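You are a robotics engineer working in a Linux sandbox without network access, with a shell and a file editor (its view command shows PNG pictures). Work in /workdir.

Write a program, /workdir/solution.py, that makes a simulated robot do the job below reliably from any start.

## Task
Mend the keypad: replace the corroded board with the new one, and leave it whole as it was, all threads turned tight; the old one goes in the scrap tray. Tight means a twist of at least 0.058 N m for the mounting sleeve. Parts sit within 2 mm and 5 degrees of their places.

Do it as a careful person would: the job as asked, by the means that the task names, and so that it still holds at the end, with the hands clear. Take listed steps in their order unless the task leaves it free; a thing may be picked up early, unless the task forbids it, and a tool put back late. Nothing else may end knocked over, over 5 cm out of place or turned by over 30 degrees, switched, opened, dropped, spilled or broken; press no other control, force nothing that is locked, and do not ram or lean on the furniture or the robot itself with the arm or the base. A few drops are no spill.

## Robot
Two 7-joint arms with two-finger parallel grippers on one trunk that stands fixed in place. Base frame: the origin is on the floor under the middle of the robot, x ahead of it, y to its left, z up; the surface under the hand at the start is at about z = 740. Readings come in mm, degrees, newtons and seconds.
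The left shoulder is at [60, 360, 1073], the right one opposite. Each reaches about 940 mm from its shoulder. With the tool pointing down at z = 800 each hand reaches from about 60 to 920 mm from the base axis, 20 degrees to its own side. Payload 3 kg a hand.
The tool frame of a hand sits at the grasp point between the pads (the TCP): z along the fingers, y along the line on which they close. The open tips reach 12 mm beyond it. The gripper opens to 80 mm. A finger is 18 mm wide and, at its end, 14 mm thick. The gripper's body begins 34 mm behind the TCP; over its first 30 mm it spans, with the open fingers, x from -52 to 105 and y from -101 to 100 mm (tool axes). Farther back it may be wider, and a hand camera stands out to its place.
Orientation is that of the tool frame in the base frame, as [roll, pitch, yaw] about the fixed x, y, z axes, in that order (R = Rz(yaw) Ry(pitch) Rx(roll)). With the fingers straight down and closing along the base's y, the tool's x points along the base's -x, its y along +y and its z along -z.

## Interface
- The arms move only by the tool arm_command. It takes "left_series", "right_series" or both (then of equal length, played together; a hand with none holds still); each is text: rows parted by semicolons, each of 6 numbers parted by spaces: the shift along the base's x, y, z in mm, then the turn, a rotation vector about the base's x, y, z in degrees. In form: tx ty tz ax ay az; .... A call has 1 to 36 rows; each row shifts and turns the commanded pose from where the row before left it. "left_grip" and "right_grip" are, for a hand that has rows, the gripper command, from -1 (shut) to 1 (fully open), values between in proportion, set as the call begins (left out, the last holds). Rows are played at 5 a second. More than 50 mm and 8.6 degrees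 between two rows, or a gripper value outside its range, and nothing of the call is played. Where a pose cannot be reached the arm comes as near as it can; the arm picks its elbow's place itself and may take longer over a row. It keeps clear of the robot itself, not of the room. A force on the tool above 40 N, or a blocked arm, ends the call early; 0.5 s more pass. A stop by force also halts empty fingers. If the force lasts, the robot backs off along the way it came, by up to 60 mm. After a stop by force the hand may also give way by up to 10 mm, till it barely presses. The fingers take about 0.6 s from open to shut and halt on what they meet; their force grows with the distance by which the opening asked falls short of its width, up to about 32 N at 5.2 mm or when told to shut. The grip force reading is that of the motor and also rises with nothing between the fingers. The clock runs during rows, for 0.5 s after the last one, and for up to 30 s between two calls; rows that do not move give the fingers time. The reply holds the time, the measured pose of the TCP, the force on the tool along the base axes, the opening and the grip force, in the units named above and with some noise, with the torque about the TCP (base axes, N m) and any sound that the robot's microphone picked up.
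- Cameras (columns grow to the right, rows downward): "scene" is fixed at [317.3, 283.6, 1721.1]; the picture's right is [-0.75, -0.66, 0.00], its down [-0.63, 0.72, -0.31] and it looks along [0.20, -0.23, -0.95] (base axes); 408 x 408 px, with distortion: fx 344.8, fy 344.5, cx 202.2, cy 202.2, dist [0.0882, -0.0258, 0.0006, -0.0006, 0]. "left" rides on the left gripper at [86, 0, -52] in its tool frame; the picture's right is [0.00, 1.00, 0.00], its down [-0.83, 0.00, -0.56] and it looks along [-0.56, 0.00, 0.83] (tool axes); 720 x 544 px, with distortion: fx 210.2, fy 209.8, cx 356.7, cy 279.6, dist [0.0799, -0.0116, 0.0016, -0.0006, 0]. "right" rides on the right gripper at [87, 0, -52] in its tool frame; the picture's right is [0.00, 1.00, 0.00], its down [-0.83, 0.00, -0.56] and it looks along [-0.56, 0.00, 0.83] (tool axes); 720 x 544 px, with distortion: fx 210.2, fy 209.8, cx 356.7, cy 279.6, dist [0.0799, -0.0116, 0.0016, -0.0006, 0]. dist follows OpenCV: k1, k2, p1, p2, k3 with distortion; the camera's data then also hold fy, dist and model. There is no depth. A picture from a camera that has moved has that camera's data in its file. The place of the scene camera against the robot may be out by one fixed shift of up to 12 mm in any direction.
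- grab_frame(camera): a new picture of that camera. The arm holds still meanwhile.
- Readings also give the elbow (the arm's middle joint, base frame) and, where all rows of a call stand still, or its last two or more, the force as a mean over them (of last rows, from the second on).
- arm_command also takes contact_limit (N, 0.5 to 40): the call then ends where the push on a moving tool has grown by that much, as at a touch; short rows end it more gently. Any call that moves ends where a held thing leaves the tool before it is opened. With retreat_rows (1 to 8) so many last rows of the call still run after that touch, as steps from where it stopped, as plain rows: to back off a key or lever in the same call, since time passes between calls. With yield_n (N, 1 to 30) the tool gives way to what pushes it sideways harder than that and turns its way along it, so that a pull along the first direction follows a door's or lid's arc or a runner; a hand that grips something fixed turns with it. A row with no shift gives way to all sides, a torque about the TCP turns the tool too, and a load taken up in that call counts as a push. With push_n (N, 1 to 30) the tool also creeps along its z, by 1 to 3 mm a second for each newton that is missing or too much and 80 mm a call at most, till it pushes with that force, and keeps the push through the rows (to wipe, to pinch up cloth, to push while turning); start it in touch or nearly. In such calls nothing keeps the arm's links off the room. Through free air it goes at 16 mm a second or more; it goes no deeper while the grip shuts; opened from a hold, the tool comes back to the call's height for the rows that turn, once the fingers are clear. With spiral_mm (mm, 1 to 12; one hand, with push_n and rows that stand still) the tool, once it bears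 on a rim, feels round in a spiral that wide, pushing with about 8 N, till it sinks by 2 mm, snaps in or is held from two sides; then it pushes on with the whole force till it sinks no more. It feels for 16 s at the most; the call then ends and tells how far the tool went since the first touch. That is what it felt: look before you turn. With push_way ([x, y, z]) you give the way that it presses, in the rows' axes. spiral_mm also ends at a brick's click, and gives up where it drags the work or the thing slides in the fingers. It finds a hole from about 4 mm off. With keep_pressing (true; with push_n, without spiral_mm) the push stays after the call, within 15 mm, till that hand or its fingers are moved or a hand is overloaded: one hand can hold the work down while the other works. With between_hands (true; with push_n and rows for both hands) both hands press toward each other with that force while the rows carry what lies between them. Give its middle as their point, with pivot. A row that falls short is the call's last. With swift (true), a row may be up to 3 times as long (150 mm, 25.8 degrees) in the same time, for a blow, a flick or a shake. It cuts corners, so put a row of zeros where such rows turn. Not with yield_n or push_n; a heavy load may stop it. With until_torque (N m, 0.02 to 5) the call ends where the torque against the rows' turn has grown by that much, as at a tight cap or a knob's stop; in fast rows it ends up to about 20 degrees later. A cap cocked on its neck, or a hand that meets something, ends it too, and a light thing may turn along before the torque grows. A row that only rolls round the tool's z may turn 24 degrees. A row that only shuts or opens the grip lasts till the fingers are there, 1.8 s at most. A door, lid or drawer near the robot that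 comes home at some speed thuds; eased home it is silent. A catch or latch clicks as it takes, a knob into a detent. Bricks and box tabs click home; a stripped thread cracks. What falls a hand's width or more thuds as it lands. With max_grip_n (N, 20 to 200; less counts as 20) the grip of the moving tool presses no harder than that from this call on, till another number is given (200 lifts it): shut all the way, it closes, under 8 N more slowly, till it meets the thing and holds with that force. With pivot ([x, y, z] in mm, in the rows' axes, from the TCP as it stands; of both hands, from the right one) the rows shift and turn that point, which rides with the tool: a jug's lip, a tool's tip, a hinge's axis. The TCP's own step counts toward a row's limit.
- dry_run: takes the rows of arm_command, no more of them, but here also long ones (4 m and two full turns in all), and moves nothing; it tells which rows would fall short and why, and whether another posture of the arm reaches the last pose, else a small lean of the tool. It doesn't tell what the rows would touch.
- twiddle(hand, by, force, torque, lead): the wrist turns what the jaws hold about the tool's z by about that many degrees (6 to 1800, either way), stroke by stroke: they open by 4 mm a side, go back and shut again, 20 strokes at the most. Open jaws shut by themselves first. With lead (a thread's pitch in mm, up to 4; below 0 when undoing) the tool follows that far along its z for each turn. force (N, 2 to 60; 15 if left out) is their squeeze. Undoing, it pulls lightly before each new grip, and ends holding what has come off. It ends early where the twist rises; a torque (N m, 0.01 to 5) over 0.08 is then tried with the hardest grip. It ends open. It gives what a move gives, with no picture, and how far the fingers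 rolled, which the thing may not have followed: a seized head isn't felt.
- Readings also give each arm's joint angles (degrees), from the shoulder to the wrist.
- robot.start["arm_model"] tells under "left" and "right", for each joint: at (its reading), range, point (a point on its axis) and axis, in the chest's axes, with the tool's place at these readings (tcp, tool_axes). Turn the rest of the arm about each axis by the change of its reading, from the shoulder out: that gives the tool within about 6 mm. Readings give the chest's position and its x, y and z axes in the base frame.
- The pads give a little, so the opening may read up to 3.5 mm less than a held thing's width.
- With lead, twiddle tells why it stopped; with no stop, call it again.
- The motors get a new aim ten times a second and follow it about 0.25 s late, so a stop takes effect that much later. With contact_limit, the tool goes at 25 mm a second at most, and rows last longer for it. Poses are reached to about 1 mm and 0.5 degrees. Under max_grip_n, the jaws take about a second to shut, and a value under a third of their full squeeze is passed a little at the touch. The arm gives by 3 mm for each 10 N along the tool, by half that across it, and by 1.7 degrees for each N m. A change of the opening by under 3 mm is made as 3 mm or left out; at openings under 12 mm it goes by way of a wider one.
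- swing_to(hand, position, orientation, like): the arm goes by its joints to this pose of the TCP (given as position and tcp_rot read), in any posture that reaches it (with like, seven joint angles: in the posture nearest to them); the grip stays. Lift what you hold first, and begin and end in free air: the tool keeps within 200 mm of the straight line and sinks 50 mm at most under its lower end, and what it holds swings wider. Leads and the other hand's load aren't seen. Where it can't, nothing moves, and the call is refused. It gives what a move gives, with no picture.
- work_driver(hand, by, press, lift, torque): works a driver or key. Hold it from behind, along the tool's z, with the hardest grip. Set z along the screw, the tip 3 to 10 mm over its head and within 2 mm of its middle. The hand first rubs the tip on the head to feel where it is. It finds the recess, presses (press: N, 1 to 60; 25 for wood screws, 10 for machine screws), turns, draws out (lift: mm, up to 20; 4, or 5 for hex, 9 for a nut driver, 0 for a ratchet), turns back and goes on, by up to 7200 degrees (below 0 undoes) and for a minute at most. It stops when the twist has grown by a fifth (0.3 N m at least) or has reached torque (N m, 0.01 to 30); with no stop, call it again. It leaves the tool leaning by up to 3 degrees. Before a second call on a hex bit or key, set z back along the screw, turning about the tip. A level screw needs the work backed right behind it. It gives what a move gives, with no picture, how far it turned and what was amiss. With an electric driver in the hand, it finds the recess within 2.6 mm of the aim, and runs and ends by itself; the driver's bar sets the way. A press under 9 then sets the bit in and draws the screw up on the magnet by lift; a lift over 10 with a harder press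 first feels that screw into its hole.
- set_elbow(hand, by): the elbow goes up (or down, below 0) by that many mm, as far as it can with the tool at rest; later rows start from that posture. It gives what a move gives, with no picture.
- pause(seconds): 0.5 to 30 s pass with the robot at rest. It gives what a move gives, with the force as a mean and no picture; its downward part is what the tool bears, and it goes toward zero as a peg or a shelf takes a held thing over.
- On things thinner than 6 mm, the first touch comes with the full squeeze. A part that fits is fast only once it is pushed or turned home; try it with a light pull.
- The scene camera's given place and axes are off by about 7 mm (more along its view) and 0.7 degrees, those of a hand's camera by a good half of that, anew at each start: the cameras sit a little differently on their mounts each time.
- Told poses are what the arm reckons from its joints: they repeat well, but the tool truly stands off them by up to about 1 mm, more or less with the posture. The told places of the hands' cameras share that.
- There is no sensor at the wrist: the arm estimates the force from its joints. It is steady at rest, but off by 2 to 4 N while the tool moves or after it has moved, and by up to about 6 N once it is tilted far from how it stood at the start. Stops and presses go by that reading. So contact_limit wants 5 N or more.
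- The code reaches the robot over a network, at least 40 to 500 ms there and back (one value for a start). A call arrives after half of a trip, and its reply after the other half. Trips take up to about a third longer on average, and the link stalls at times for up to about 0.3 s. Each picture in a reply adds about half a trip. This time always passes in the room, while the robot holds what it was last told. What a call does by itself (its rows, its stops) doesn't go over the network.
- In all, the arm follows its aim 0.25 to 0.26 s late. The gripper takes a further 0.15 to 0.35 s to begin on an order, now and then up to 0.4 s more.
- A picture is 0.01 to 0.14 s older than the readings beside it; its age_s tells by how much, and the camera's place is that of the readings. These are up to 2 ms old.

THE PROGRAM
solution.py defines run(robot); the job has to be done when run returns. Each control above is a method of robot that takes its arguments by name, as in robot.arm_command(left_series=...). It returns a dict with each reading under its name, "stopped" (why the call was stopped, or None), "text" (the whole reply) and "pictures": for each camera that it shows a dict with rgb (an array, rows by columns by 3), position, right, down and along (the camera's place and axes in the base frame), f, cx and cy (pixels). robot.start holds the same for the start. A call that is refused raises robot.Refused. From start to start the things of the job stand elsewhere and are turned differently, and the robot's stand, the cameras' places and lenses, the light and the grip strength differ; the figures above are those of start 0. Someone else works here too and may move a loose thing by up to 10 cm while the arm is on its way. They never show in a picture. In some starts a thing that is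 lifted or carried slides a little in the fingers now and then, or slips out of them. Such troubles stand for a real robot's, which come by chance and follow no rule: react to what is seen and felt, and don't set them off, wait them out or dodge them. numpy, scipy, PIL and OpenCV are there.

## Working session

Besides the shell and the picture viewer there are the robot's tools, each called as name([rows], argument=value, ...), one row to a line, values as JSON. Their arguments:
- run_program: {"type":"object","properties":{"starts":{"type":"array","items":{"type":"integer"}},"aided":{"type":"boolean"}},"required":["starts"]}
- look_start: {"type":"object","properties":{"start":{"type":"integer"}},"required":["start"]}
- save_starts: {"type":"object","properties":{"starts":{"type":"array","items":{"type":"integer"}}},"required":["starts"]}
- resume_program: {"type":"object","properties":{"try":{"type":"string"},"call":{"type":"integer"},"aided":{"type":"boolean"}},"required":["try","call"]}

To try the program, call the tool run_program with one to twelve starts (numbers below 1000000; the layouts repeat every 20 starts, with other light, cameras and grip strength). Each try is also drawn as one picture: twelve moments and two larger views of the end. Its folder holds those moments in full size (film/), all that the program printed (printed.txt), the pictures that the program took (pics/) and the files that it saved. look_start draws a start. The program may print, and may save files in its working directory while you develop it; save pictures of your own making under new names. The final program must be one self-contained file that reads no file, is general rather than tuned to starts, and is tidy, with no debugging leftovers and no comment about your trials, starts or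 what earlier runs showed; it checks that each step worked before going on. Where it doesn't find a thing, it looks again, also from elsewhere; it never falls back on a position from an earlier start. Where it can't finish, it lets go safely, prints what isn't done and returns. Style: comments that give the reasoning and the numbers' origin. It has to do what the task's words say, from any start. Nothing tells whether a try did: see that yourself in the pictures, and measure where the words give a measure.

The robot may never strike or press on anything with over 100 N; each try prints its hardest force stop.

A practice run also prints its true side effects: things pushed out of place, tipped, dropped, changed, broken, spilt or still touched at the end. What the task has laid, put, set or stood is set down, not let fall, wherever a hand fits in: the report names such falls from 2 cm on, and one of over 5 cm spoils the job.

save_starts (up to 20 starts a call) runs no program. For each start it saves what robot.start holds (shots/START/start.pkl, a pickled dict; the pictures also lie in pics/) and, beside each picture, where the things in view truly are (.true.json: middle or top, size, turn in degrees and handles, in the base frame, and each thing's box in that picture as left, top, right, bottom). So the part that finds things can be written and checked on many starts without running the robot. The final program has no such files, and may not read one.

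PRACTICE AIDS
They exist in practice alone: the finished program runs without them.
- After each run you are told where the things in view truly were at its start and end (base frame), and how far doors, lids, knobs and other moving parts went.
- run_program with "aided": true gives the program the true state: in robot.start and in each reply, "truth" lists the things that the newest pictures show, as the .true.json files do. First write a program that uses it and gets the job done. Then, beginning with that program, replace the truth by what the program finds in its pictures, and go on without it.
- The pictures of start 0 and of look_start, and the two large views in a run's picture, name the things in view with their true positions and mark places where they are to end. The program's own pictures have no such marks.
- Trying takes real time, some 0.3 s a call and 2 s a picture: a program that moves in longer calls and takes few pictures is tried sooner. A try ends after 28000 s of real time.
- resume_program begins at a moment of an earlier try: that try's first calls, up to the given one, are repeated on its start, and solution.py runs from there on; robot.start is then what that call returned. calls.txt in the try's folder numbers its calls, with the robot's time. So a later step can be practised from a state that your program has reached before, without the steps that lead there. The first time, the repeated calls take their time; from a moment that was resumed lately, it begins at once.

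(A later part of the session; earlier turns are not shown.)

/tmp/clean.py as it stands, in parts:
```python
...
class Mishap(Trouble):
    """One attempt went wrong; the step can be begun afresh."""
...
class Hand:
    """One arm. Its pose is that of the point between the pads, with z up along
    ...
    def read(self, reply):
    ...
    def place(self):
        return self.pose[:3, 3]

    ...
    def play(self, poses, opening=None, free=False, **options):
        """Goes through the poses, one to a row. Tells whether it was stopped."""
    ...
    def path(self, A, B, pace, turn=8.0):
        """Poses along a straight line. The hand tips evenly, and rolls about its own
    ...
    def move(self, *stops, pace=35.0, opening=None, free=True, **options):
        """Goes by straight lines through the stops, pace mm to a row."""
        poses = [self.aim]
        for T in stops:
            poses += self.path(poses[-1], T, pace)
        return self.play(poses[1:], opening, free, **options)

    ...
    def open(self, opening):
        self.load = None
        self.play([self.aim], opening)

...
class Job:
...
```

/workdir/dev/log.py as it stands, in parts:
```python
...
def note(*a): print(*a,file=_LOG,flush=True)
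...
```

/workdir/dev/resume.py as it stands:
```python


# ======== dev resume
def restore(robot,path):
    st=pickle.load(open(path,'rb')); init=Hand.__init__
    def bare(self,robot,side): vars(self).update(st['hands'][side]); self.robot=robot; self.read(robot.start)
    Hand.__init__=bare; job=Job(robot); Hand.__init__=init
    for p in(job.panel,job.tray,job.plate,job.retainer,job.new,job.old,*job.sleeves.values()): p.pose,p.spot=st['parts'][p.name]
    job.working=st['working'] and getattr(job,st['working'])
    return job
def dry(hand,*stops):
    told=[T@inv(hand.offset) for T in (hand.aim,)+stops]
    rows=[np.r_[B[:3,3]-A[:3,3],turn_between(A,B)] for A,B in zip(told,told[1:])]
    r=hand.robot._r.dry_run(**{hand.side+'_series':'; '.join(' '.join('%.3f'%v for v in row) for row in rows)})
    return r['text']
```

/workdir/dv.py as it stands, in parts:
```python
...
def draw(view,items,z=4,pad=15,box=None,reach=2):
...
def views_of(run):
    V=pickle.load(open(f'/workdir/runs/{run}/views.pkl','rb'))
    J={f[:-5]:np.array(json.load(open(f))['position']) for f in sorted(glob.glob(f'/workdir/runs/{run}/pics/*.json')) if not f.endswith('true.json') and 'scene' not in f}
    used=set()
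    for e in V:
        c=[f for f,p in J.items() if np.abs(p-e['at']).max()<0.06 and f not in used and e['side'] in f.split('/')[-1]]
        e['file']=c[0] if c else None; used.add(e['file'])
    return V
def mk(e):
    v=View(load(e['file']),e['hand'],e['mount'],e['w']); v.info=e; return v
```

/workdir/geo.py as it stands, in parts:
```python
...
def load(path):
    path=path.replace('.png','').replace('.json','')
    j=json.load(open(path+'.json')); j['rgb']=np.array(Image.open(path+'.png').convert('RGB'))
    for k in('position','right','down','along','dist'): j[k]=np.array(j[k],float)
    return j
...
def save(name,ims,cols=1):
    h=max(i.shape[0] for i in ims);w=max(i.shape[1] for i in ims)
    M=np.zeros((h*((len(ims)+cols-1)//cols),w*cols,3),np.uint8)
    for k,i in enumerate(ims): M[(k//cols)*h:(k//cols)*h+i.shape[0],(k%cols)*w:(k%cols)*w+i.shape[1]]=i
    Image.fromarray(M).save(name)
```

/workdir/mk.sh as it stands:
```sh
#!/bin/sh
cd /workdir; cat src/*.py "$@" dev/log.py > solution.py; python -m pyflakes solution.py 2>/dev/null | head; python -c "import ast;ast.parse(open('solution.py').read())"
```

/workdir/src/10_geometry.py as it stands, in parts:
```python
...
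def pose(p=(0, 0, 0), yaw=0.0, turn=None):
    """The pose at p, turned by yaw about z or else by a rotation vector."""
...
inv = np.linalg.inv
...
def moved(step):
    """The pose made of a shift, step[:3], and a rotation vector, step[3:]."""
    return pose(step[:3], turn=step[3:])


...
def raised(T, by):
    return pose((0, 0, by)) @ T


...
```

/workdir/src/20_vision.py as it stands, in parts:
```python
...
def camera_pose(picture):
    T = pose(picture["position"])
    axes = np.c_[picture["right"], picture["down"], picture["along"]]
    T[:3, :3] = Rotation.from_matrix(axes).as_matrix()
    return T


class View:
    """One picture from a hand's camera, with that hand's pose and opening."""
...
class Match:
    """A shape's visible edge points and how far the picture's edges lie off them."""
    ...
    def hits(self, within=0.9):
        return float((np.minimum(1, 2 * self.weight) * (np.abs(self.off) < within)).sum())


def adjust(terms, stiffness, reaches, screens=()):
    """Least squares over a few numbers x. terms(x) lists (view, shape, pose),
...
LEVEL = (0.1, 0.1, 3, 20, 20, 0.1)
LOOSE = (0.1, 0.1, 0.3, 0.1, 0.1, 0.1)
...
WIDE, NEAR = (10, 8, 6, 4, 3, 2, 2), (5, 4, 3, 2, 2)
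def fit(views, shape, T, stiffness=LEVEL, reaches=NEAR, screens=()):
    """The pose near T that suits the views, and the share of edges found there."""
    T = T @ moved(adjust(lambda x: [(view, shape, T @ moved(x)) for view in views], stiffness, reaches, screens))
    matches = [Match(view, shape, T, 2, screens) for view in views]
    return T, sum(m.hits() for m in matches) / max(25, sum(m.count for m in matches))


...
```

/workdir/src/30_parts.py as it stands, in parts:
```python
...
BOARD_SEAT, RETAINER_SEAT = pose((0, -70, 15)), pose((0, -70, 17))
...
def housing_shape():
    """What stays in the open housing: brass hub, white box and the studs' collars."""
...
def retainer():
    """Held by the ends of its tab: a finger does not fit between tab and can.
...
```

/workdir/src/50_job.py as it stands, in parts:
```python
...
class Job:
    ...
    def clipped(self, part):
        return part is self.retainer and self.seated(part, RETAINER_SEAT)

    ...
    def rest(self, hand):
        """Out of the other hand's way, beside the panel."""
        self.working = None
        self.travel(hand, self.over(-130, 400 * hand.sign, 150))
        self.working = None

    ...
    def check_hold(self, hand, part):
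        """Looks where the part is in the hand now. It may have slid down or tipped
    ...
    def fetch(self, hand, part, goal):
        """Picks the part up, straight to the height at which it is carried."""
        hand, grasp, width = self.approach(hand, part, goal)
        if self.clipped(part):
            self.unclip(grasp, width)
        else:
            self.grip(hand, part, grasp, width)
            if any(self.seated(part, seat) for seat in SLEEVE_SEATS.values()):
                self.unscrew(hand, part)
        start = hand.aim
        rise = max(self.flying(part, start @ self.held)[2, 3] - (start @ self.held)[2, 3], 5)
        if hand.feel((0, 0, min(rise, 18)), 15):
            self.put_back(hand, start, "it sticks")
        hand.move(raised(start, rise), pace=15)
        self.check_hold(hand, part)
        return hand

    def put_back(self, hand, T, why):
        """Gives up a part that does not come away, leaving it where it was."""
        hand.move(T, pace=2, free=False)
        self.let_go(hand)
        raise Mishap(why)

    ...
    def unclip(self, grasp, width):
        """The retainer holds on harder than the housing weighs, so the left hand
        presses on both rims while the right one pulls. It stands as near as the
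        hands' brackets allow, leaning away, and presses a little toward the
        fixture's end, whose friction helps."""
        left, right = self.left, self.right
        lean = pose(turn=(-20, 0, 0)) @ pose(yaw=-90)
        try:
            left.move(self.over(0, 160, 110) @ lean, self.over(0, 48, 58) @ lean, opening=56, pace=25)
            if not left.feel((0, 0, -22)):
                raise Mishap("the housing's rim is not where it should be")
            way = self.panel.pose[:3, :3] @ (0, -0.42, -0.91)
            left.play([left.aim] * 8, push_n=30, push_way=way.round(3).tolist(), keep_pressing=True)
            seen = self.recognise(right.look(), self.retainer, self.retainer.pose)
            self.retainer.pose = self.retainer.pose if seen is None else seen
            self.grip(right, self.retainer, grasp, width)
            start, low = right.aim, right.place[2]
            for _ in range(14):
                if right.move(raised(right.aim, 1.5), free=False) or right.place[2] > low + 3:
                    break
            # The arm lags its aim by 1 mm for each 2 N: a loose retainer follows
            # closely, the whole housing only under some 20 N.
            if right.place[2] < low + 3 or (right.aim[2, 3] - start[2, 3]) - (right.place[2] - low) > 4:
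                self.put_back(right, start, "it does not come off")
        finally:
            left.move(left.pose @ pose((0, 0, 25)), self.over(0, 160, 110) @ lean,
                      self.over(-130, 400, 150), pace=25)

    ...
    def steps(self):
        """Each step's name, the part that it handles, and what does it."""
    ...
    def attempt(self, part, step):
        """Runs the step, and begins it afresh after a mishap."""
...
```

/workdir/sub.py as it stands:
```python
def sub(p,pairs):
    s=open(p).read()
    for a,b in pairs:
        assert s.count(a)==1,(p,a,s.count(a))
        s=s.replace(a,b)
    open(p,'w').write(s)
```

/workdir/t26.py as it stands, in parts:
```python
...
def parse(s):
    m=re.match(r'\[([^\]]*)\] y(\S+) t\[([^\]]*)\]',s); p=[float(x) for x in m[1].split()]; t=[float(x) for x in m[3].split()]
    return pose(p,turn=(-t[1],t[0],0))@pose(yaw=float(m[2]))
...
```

```bash
cd /workdir && cat > t40.py <<'E'
from dv import *
ret=retainer(); H=housing_shape()
def test(view,tag):
    best=None
    for d in (0,5):
        T,q=fit([view],ret.shape,view.hand@raised(inv(ret.grasps[0][0]),-d),LOOSE,WIDE)
        if best is None or q>best[1]: best=T,q
    T,q=best
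    S,s=fit([view],H,T@inv(RETAINER_SEAT),LEVEL,NEAR,[(ret.shape,T)])
    S2,s2=fit([view],H,T@inv(RETAINER_SEAT),LEVEL,WIDE,[(ret.shape,T)])
    print(tag,'ret %.2f along near %.2f wide %.2f'%(q,s,s2),(inv(T@inv(RETAINER_SEAT))@S2)[:3,3].round(1))
    return T,S2
for run in sorted(os.listdir('runs')):
    if run[:3] not in('031','034','036') or not os.path.exists(f'runs/{run}/views.pkl'): continue
    V=views_of(run)
    idx=[int(l.split()[2]) for l in open(f'runs/{run}/log.txt').read().split('===== take out the retainer')[1].split('=====')[0].split('\n') if ' look ' in l and '_check_hold<fetch' in l]
    if idx and V[idx[0]]['file']: test(mk(V[idx[0]]),run)
V=views_of('036_start62'); 
p0=load('runs/036_start62/pics/000_right'); e=V[idx[0]]
rel=inv(camera_pose(load(e['file'])))@e['hand']
p=load('runs/035_start62/pics/139_right')
v=View(p,camera_pose(p)@rel,e['mount'],21.2)
T,S=test(v,'BAD')
Image.fromarray(draw(v,[(ret.shape,T),(H,S,[(ret.shape,T)])],z=2)).save('tmp_a.png')
E
python t40.py
```

```text
Traceback (most recent call last):
  File "/workdir/t40.py", line 16, in <module>
    idx=[int(l.split()[2]) for l in open(f'runs/{run}/log.txt').read().split('===== take out the retainer')[1].split('=====')[0].split('\n') if ' look ' in l and '_check_hold<fetch' in l]
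                                    ~~~~~~~~~~~~~~~~~~~~~~~~~~~~~~~~~~~~~~~~~~~~~~~~~~~~~~~~~~~~~~~~~~~~~~~^^^
IndexError: list index out of range
```

```bash
cd /workdir && sed -i "s|    V=views_of(run)\$|    if 'take out the retainer' not in open(f'runs/{run}/log.txt').read(): continue\n    V=views_of(run)|" t40.py && python t40.py
```

```text
031_start11 ret 0.57 along near 0.22 wide 0.21 [-1.2  0.2  0. ]
031_start12 ret 0.61 along near 0.19 wide 0.22 [-4.   2.2  0.1]
031_start5 ret 0.61 along near 0.15 wide 0.16 [-0.6  1.5 -0.1]
031_start6 ret 0.68 along near 0.13 wide 0.14 [-0.1  1.2  0. ]
031_start7 ret 0.77 along near 0.19 wide 0.19 [-1.3 -0.7 -0. ]
031_start8 ret 0.63 along near 0.13 wide 0.12 [-1.2  3.8  0.2]
031_start9 ret 0.62 along near 0.25 wide 0.22 [-0.8  2.   0. ]
034_start42 ret 0.68 along near 0.08 wide 0.10 [-0.2  3.9  0. ]
034_start43 ret 0.69 along near 0.15 wide 0.13 [-0.3  1.3  0. ]
034_start44 ret 0.69 along near 0.16 wide 0.17 [1.5 0.3 0. ]
034_start48 ret 0.64 along near 0.10 wide 0.08 [-1.5  2.8  0. ]
034_start50 ret 0.64 along near 0.29 wide 0.30 [-2.3 -3.2 -0.1]
034_start52 ret 0.64 along near 0.08 wide 0.11 [ 1.4  2.7 -0. ]
034_start53 ret 0.64 along near 0.11 wide 0.11 [ 0.1  0.  -0.2]
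034_start54 ret 0.56 along near 0.15 wide 0.14 [-2.8  1.6 -0. ]
034_start55 ret 0.62 along near 0.15 wide 0.13 [ 0.1 -4.7 -0. ]
034_start56 ret 0.60 along near 0.12 wide 0.11 [2.2 3.1 0. ]
034_start58 ret 0.64 along near 0.19 wide 0.20 [0.5 1.6 0.1]
034_start59 ret 0.57 along near 0.08 wide 0.10 [-3.3  1.1 -0. ]
036_start62 ret 0.64 along near 0.19 wide 0.20 [1.3 0.6 0.3]
BAD ret 0.92 along near 0.97 wide 0.97 [ 0.1  0.3 -0.4]
```

```bash
cd /workdir && cat > t41.py <<'E'
from dv import *
ret=retainer(); ims=[]
def hold(view,part,held):
    fits=[]
    for pitch, drop, yaw in product((0, 10, -10, 22, -22), (0, 5, 10), (0,)):
        guess = raised(pose(turn=(0, pitch, 0)) @ held, -drop) @ pose(yaw=yaw)
        terms=lambda x:[(view, part.shape, view.hand @ moved(x) @ guess)]
        x = adjust(terms, (0.5, 1.5, 0.5, 1.5, 0.4, 1.0), WIDE)
        match = Match(*terms(x)[0], 3)
        share = (match.hits() + match.hits(1.8)) / 2 / max(25, match.count)
        fits.append((share + 0.05 * (not fits), moved(x) @ guess))
        if share > 0.75: break
    return max(fits, key=lambda item: item[0])
for run in sorted(os.listdir('runs')):
    if run[:3] not in('031','034','036') or not os.path.exists(f'runs/{run}/views.pkl'): continue
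    log=open(f'runs/{run}/log.txt').read()
    if 'take out the retainer' not in log: continue
    V=views_of(run); out=[]
    for sec in ('take out the retainer','put back the retainer'):
        if sec not in log: continue
        for l in log.split('===== '+sec)[1].split('=====')[0].split('\n'):
            if ' look ' in l and '_check_hold' in l and V[int(l.split()[2])]['file']:
                v=mk(V[int(l.split()[2])]); q,T=hold(v,ret,inv(ret.grasps[0][0])); out.append(q)
                if len(out)==1 and run[-2:] in('54','59','11','42'): ims.append(draw(v,[(ret.shape,v.hand@T)],z=3,box=(230,200,470,400)))
    print(run,np.array(out))
Image.fromarray(np.vstack([np.hstack(ims[:2]),np.hstack(ims[2:4])])).save('tmp_a.png')
E
python t41.py
```

```text
031_start11 [0.7  0.91 0.74]
031_start12 [0.75 0.75]
031_start5 [0.73 0.86]
031_start6 [0.8  0.91 0.78]
031_start7 [0.89 0.82]
031_start8 [0.75 0.86]
031_start9 [0.8  0.91 0.79]
034_start42 [0.78 0.83 0.78 0.86]
034_start43 [0.8  0.86 0.84 0.81]
034_start44 [0.83 0.84 0.78 0.75]
034_start48 [0.71 0.88 0.74 0.79]
034_start50 [0.77 0.79 0.84 0.82]
034_start52 [0.78 0.95 0.82 0.82]
034_start53 [0.73 0.85 0.73 0.86]
034_start54 [0.68 0.82]
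034_start55 [0.76 0.79 0.76 0.73]
034_start56 [0.77 0.89 0.78 0.79]
034_start58 [0.72 0.82 0.72 0.82]
034_start59 [0.69 0.83 0.7  0.89]
036_start62 [0.72 0.94 0.78 0.82]
```

View /workdir/tmp_a.png

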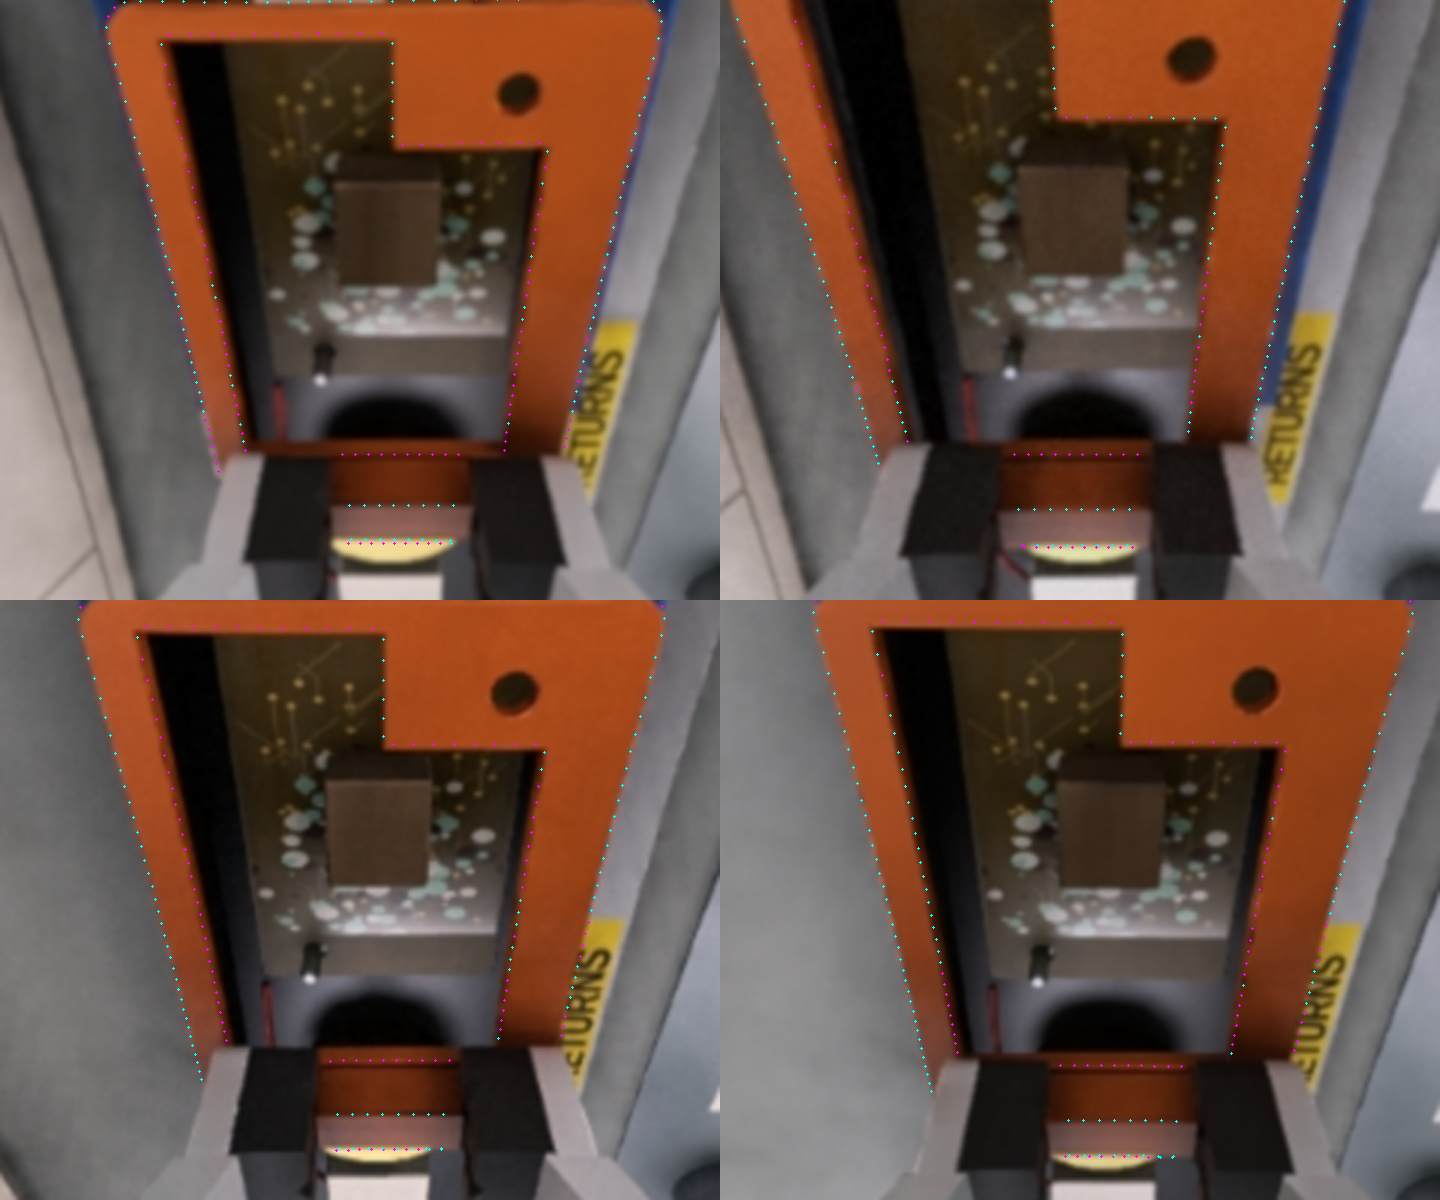

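```bash
cd /workdir && python - <<'E'
from sub import sub
sub('src/50_job.py',[('''            left.play([left.aim] * 8, push_n=30, push_way=way.round(3).tolist(), keep_pressing=True)
''','''            for push in (12, 22, 30):   # asked for at once, a push may overshoot into the robot's 40 N stop
                left.play([left.aim] * 4, push_n=push, push_way=way.round(3).tolist(), keep_pressing=True)
            if left.force[2] < 20:
                raise Mishap("the housing is not held down")
'''),
('''            start, low = right.aim, right.place[2]
''','''            start, low, rim = right.aim, right.place[2], left.place[2]
'''),
('''            # The arm lags its aim by 1 mm for each 2 N: a loose retainer follows
            # closely, the whole housing only under some 20 N.
            if right.place[2] < low + 3 or (right.aim[2, 3] - start[2, 3]) - (right.place[2] - low) > 4:
''','''            # If the housing tips up instead, it lifts the left hand about half as far as the right.
            left.read(right.reply)
            if right.place[2] < low + 3 or left.place[2] > rim + 0.7:
'''),
('''        hand.move(raised(start, rise), pace=15)
        self.check_hold(hand, part)
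        return hand
''','''        hand.move(raised(start, rise), pace=15)
        view = self.check_hold(hand, part)
        if self.clipped(part):      # the housing is too light to be felt, but it would be seen
            T = view.hand @ self.held
            if fit([view], housing_shape(), T @ inv(RETAINER_SEAT), screens=[(part.shape, T)])[1] > 0.6:
                self.put_back(hand, start, "the housing comes along")
        return hand
''')])
E
cat dev/x7.py | head -40; ls runs/036_start62/state_*; cat dev/torture.py | head -60
```

```text
SLIP={'sleeve':0.5,'plate':0.6,'retainer':0.6,'board':0.6}; SEED=5
runs/036_start62/state_0.pkl
runs/036_start62/state_129.pkl
runs/036_start62/state_154.pkl
runs/036_start62/state_184.pkl
runs/036_start62/state_223.pkl
runs/036_start62/state_24.pkl
runs/036_start62/state_262.pkl
runs/036_start62/state_284.pkl
runs/036_start62/state_312.pkl
runs/036_start62/state_49.pkl
runs/036_start62/state_76.pkl
runs/036_start62/state_95.pkl


# ======== dev: let parts fall in mid-carry
SLIP={}      # part name (last word) -> chance
_rng=[None]; _done=set(); _STEP=['']
_carry=Job.carry
def _slipping_carry(self,hand,part,T):
    if _rng[0] is None: _rng[0]=np.random.default_rng(int(abs(hand.mount[0,3])*1e4)+SEED)
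    key=(_STEP[0],part.name); rng=_rng[0]
    if key in _done or part is self.toppled: return _carry(self,hand,part,T)
    _done.add(key)
    if rng.random()>=SLIP.get(part.name.split()[-1],0): return _carry(self,hand,part,T)
    play=hand.play
    def cut(poses,*a,**k):
        del hand.play
        n=len(poses); at=int(np.clip(n*(FRACTION or rng.random()**2*0.9),1,n-2))
        play(poses[:at],*a,**k); w=hand.opening; hand.load=None
        play(poses[at:at+3],w+4); hand.shut(); hand.look()
        note('   ## DROPPED',part.name,'at',apply(inv(self.panel.pose),(poses[at]@self.held)[:3,3]),'->',_truth_near(part,hand.pose))
        print('DROP',part.name)
        raise Lost('dropped')
    hand.play=cut
    return _carry(self,hand,part,T)
Job.carry=_slipping_carry
_att2=Job.attempt
def _attempt2(self,part,step):
    _STEP[0]=id(step); return _att2(self,part,step)
Job.attempt=_attempt2
SEED=0; FRACTION=None
```

```bash
cd /workdir && cp runs/036_start62/state_95.pkl dev/s62_95.pkl && python - <<'E'
import pickle,base64
b=base64.b64encode(open('/workdir/dev/s62_95.pkl','rb').read()).decode()
open('/workdir/dev/x8.py','w').write('''

import base64
_ROUND=[0]; _unclip=Job.unclip; _play=Hand.play; _read=Hand.read
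def _u(self,*a):
    _ROUND[0]+=1; note('   ## ROUND',_ROUND[0]); left=self.left
    def play(poses,*b,**k):
        if 'keep_pressing' in k and _ROUND[0]<=3:
            k['push_n']=3; r=_play(left,poses,*b,**k)
            if _ROUND[0]>=2: left.force=np.array([0,0,30.])
            if _ROUND[0]==3: left.read=lambda reply:None
            return r
        if 'read' in vars(left): del left.read
        return _play(left,poses,*b,**k)
    left.play=play
    try: return _unclip(self,*a)
    finally: del left.play
Job.unclip=_u
def run(robot):
    open('s.pkl','wb').write(base64.b64decode(%r))
    job=restore(robot,'s.pkl')
    for name,part,step in job.steps()[4:]:
        job.attempt(part,step)
    job.rest(job.working); print('done')
'''%b)
E
./mk.sh dev/trace.py dev/resume.py dev/x8.py
```

```text
(no output)
```

resume_program(try="036_start62", call=95, aided=true)

```text
start 62: the program ran to its end; ended at 961 s after 280 calls; force stops 0; side effects: none; picture: runs/044_start62/film.png
truly, at the start (base frame, mm): new board middle [611.0, -145.0, 759.0], turned -61.0 degrees; panel back plate middle [545.0, 150.0, 776.0], turned -90.0 degrees; mounting sleeve middle [545.0, 262.0, 784.0], turned -90.0 degrees; mounting sleeve middle [545.0, 18.0, 784.0], turned -90.0 degrees; scrap tray top [535.0, 440.0, 743.0], turned -90.0 degrees; keypad leaflet middle [730.0, 213.0, 873.0], turned -95.0 degrees; scrap tray middle [535.0, 440.0, 754.0], turned -90.0 degrees; returned keypad panel middle [545.0, 150.0, 766.0], turned -90.0 degrees; spares rest middle [585.0, -122.0, 746.0], turned -95.0 degrees
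truly, at the end (base frame, mm): panel back plate middle [545.0, 150.0, 776.0], turned -90.0 degrees; mounting sleeve middle [545.0, 262.0, 784.0], turned -107.0 degrees; mounting sleeve middle [545.0, 18.0, 784.0], turned 72.0 degrees; corroded board middle [535.0, 440.0, 750.0], turned -90.0 degrees; scrap tray top [535.0, 440.0, 743.0], turned -90.0 degrees; scrap tray middle [535.0, 440.0, 754.0], turned -90.0 degrees; spares rest middle [585.0, -122.0, 746.0], turned -95.0 degrees; returned keypad panel middle [545.0, 150.0, 766.0], turned -90.0 degrees
retainer: the housing is not held down
retainer: it does not come off
retainer: the housing comes along
done
```

```bash
cd /workdir; grep -E "ROUND|unclip|put_back|track_panel" runs/044_start62/log.txt | sed -e 's/<fetch<park//; s/<remove_retainer//; s/ J \[[^]]*\]//' | grep -v -E "settle|feel<grip" | cut -c1-210 | sed -n 1,80p
```

```text
   ## track_panel True [546.29 149.26 740.04] y-0.10 t[ 0. -0.] q0.99
   ## ROUND 1
12 t348 move<unclip<_u<fetch l r19 {'left_grip': 0.4} [546.8, 196.6, 797.9] y-90.0 w 55.6 g 0.0 F [1.4, -0.1, 1.8] [('L', [546.8, 196.6, 797.9], [1.4, -0.1, 1.8])]
13 t350 move<feel<unclip<_u l r8 {'contact_limit': 6.0} [545.9, 197.1, 782.7] y-90.0 w 55.6 g 0.3 F [1.8, 0.7, 2.0] ["stopped in row 8 (left hand): changed by as much as was asked; the commanded pose now lies o
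14 t352 unclip<_u l r4 {'push_n': 3, 'push_way': [-0.001, -0.42, -0.91], 'keep_pressing': True} [545.9, 197.1, 782.7] y-90.0 w 55.6 g 0.1 F [2.0, 0.4, 2.0] [('L', [545.9, 197.1, 782.7], [2.0, 0.4, 2.0])]
15 t353 unclip<_u l r4 {'push_n': 3, 'push_way': [-0.001, -0.42, -0.91], 'keep_pressing': True} [545.9, 197.1, 782.6] y-90.0 w 55.6 g 0.8 F [1.4, 0.3, 4.0] [('L', [545.9, 197.1, 782.6], [1.4, 0.3, 4.0])]
16 t355 unclip<_u l r4 {'push_n': 3, 'push_way': [-0.001, -0.42, -0.91], 'keep_pressing': True} [545.9, 197.1, 782.7] y-90.0 w 55.6 g 0.0 F [2.1, 0.5, 1.8] [('L', [545.9, 197.1, 782.7], [2.1, 0.5, 1.8])]
17 t360 move<unclip<_u<fetch l r21  [417.5, 549.0, 889.8] y-0.3 w 55.6 g 0.1 F [0.9, 0.0, 1.0] [('L', [417.5, 549.0, 889.8], [0.9, 0.0, 1.0])]
   ## track_panel True [546.46 149.32 739.98] y-0.06 t[ 0. -0.] q0.94
   ## ROUND 2
26 t378 move<unclip<_u<fetch l r19 {'left_grip': 0.4} [546.0, 198.0, 796.7] y-90.1 w 55.6 g 0.0 F [0.4, 0.7, 0.9] [('L', [546.0, 198.0, 796.7], [0.4, 0.7, 0.9])]
27 t381 move<feel<unclip<_u l r8 {'contact_limit': 6.0} [546.5, 197.6, 782.7] y-90.1 w 55.6 g 0.0 F [0.6, 1.0, 3.6] ["stopped in row 7 (left hand): changed by as much as was asked; the commanded pose now lies o
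28 t382 unclip<_u l r4 {'push_n': 3, 'push_way': [-0.0, -0.42, -0.91], 'keep_pressing': True} [546.5, 197.5, 782.7] y-90.1 w 55.6 g 0.0 F [0.6, 0.7, 3.3] [('L', [546.5, 197.5, 782.7], [0.6, 0.7, 3.3])]
29 t384 unclip<_u l r4 {'push_n': 3, 'push_way': [-0.0, -0.42, -0.91], 'keep_pressing': True} [546.5, 197.5, 782.7] y-90.1 w 55.6 g 0.0 F [0.6, 0.4, 3.6] [('L', [546.5, 197.5, 782.7], [0.6, 0.4, 3.6])]
30 t386 unclip<_u l r4 {'push_n': 3, 'push_way': [-0.0, -0.42, -0.91], 'keep_pressing': True} [546.5, 197.5, 782.7] y-90.1 w 55.6 g 0.0 F [0.6, 0.5, 3.4] [('L', [546.5, 197.5, 782.7], [0.6, 0.5, 3.4])]
31 look 5 unclip<_u r
34 t390 shut<grip<unclip<_u r r1 {'max_grip_n': 200, 'right_grip': -1.0} [543.3, 101.6, 772.4] y89.8 w 21.2 g 30.6 F [0.6, -0.1, 1.2] [('L', [546.5, 197.5, 782.6], [-0.1, 0.0, 4.4])]
35 t391 move<unclip<_u<fetch r r1  [543.2, 101.6, 772.5] y89.8 w 21.2 g 31.4 F [0.5, 0.3, -1.3] [('L', [546.5, 197.6, 782.7], [0.6, 0.4, 2.5])]
36 t392 move<unclip<_u<fetch r r1  [543.4, 101.4, 773.6] y89.8 w 21.2 g 30.8 F [1.5, -0.4, -4.0] [('L', [546.7, 197.5, 783.2], [-0.2, -0.6, 4.2])]
37 t393 move<unclip<_u<fetch r r1  [544.0, 101.7, 774.7] y89.8 w 21.2 g 30.6 F [0.6, 0.0, -5.5] [('L', [547.0, 197.6, 783.9], [0.4, -0.3, 4.8])]
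38 t394 move<unclip<_u<fetch r r1  [543.3, 101.7, 776.1] y89.8 w 21.2 g 31.0 F [-0.6, 0.4, -5.4] [('L', [546.9, 197.9, 784.5], [2.0, -2.2, 5.5])]
39 t396 move<put_back<unclip<_u r r3  [543.9, 101.8, 772.5] y89.8 w 21.2 g 30.7 F [-0.7, -1.5, 0.2] [('L', [546.8, 198.0, 784.5], [1.5, 0.6, 2.1])]
40 t398 open<let_go<put_back<unclip r r1 {'right_grip': -0.3} [543.8, 101.7, 772.4] y89.8 w 28.2 g 0.1 F [0.0, -0.7, 0.9] [('L', [546.9, 198.0, 784.6], [1.6, 0.7, 2.1])]
41 t399 move<let_go<put_back<unclip r r2  [543.3, 101.8, 800.4] y89.8 w 28.2 g 0.0 F [-0.6, -0.8, -0.8] [('L', [547.0, 198.1, 784.5], [1.7, 0.7, 2.3])]
42 t404 move<unclip<_u<fetch l r21  [416.1, 549.4, 892.0] y0.1 w 55.6 g 0.1 F [0.2, -1.9, 0.3] [('L', [416.1, 549.4, 892.0], [0.2, -1.9, 0.3])]
   ## track_panel True [546.87 149.22 740.1 ] y0.04 t[0. 0.] q0.99
   ## ROUND 3
51 t422 move<unclip<_u<fetch l r19 {'left_grip': 0.4} [545.5, 198.2, 798.3] y-90.0 w 55.6 g 0.1 F [1.6, -0.6, 0.7] [('L', [545.5, 198.2, 798.3], [1.6, -0.6, 0.7])]
52 t424 move<feel<unclip<_u l r8 {'contact_limit': 6.0} [546.4, 198.5, 782.8] y-90.0 w 55.6 g 0.2 F [-0.5, -1.1, 1.2] ["stopped in row 7 (left hand): changed by as much as was asked; the commanded pose now lies
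53 t426 unclip<_u l r4 {'push_n': 3, 'push_way': [0.0, -0.42, -0.91], 'keep_pressing': True} [545.9, 198.3, 782.5] y-90.0 w 55.6 g 0.0 F [-0.5, -0.9, 3.9] [('L', [545.9, 198.3, 782.5], [-0.5, -0.9, 3.9])]
54 t427 unclip<_u l r4 {'push_n': 3, 'push_way': [0.0, -0.42, -0.91], 'keep_pressing': True} [545.9, 198.2, 782.5] y-90.0 w 55.6 g 0.2 F [-0.3, -0.8, 4.0] [('L', [545.9, 198.2, 782.5], [-0.3, -0.8, 4.0])]
55 t429 unclip<_u l r4 {'push_n': 3, 'push_way': [0.0, -0.42, -0.91], 'keep_pressing': True} [545.8, 198.2, 782.5] y-90.0 w 55.6 g 0.0 F [-0.7, -1.3, 4.3] [('L', [545.8, 198.2, 782.5], [-0.7, -1.3, 4.3])]
56 look 8 unclip<_u r
60 t435 shut<grip<unclip<_u r r1 {'max_grip_n': 200, 'right_grip': -1.0} [543.8, 101.4, 772.7] y90.1 w 21.2 g 31.5 F [0.2, -1.8, 1.9] [('L', [545.8, 198.2, 782.5], [-0.8, -1.2, 4.3])]
61 t436 move<unclip<_u<fetch r r1  [543.8, 101.4, 772.8] y90.1 w 21.2 g 30.9 F [0.7, -1.2, -0.5] [('L', [545.8, 198.2, 782.4], [-1.0, -1.4, 4.5])]
62 t437 move<unclip<_u<fetch r r1  [543.9, 101.3, 772.8] y90.1 w 21.2 g 31.4 F [0.1, -1.0, -2.7] [('L', [545.7, 198.1, 782.7], [-0.5, -1.5, 3.0])]
63 t438 move<unclip<_u<fetch r r1  [544.1, 101.5, 774.3] y90.1 w 21.2 g 30.8 F [0.5, -0.6, -5.8] [('L', [545.8, 198.4, 783.3], [-0.1, -1.6, 5.7])]
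64 t439 move<unclip<_u<fetch r r1  [544.1, 101.6, 776.2] y90.1 w 21.2 g 31.4 F [0.9, 0.0, -5.6] [('L', [545.8, 198.5, 784.2], [-0.3, -1.5, 4.9])]
65 t444 move<unclip<_u<fetch l r20  [416.1, 549.7, 890.8] y0.4 w 55.6 g 0.1 F [1.6, -1.3, 0.8] [('L', [416.1, 549.7, 890.8], [1.6, -1.3, 0.8])]
69 t451 move<put_back r r15  [544.4, 101.9, 780.2] y90.2 w 21.2 g 31.3 F [-2.5, -1.4, 1.8] 
70 t453 open<let_go<put_back<fetch r r1 {'right_grip': -0.3} [544.2, 101.6, 780.2] y90.2 w 28.2 g 0.1 F [-0.3, 0.3, -0.1] 
71 t454 move<let_go<put_back<fetch r r2  [543.6, 102.1, 806.4] y90.2 w 28.2 g 0.1 F [-0.8, -0.9, -1.5] 
   ## track_panel True [546.34 148.76 740.32] y-0.04 t[ 0. -0.] q0.99
   ## ROUND 4
80 t473 move<unclip<_u<fetch l r19 {'left_grip': 0.4} [545.8, 196.4, 798.5] y-89.9 w 55.6 g 0.1 F [-0.3, 2.0, 3.0] [('L', [545.8, 196.4, 798.5], [-0.3, 2.0, 3.0])]
81 t476 move<feel<unclip<_u l r8 {'contact_limit': 6.0} [546.5, 197.5, 782.7] y-89.9 w 55.6 g 0.1 F [0.4, 0.6, 2.2] ["stopped in row 8 (left hand): changed by as much as was asked; the commanded pose now lies o
82 t477 unclip<_u l r4 {'push_n': 12, 'push_way': [-0.0, -0.42, -0.91], 'keep_pressing': True} [546.5, 196.9, 782.3] y-89.9 w 55.6 g 0.1 F [-0.5, 3.1, 10.5] [('L', [546.5, 196.9, 782.3], [-0.5, 3.1, 10.5])]
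83 t479 unclip<_u l r4 {'push_n': 22, 'push_way': [-0.0, -0.42, -0.91], 'keep_pressing': True} [546.5, 196.9, 782.1] y-90.0 w 55.6 g 0.1 F [-3.5, 7.1, 21.0] [('L', [546.5, 196.9, 782.1], [-3.5, 7.1, 21.0])]
84 t480 unclip<_u l r4 {'push_n': 30, 'push_way': [-0.0, -0.42, -0.91], 'keep_pressing': True} [546.6, 196.8, 781.9] y-90.1 w 55.6 g 0.2 F [-6.2, 10.6, 28.8] [('L', [546.6, 196.8, 781.9], [-6.2, 10.6, 28.8])]
85 look 12 unclip<_u r
90 t487 shut<grip<unclip<_u r r1 {'max_grip_n': 200, 'right_grip': -1.0} [544.2, 101.2, 771.9] y89.7 w 21.2 g 31.2 F [0.6, -0.3, 3.0] [('L', [546.9, 196.7, 781.9], [-6.5, 11.1, 28.7])]
91 t488 move<unclip<_u<fetch r r1  [544.2, 101.2, 771.9] y89.7 w 21.2 g 31.3 F [3.3, 1.2, -1.4] [('L', [547.0, 196.7, 781.9], [-6.7, 11.0, 29.1])]
92 t489 move<unclip<_u<fetch r r1  [544.2, 101.2, 771.9] y89.7 w 21.2 g 30.5 F [4.2, 2.1, -3.4] [('L', [547.0, 196.7, 781.9], [-6.9, 11.0, 29.4])]
93 t490 move<unclip<_u<fetch r r1  [544.2, 101.2, 771.9] y89.7 w 21.2 g 31.2 F [5.9, 3.7, -7.8] [('L', [547.0, 196.7, 781.9], [-7.0, 10.8, 29.4])]
94 t492 move<unclip<_u<fetch r r1  [544.2, 101.2, 772.0] y89.7 w 21.2 g 30.9 F [6.4, 4.3, -9.7] [('L', [547.0, 196.7, 781.9], [-7.1, 11.0, 29.6])]
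95 t493 move<unclip<_u<fetch r r1  [544.0, 100.7, 778.7] y89.7 w 21.2 g 31.0 F [0.6, -0.9, -0.2] ['heard: pop', ('L', [547.0, 196.7, 781.9], [-6.6, 11.0, 29.0])]
96 t498 move<unclip<_u<fetch l r20  [415.7, 542.8, 879.8] y-0.1 w 55.6 g 0.1 F [1.7, 0.4, 0.4] [('L', [415.7, 542.8, 879.8], [1.7, 0.4, 0.4])]
   ## track_panel True [547.18 148.38 740.33] y-0.08 t[ 0. -0.] q0.99
   ## track_panel True [547.54 148.16 740.2 ] y-0.26 t[ 0. -0.] q0.96
   ## track_panel True [547.   148.9  739.99] y-0.15 t[ 0. -0.] q1.00
   ## track_panel True [545.75 151.24 740.24] y0.10 t[0. 0.] q0.99
   ## track_panel True [545.77 150.88 740.03] y0.21 t[0. 0.] q0.94
   ## track_panel True [546.84 148.99 740.15] y0.15 t[0. 0.] q0.84
```

```bash
cd /workdir && cat src/*.py > solution.py && awk 'length>120' solution.py; python -c "import ast;ast.parse(open('solution.py').read())"; cp solution.py old/solution_clean_045.py; cp -r src old/src_045; grep -c "dev\b\|note(" solution.py
```

```text
0
```

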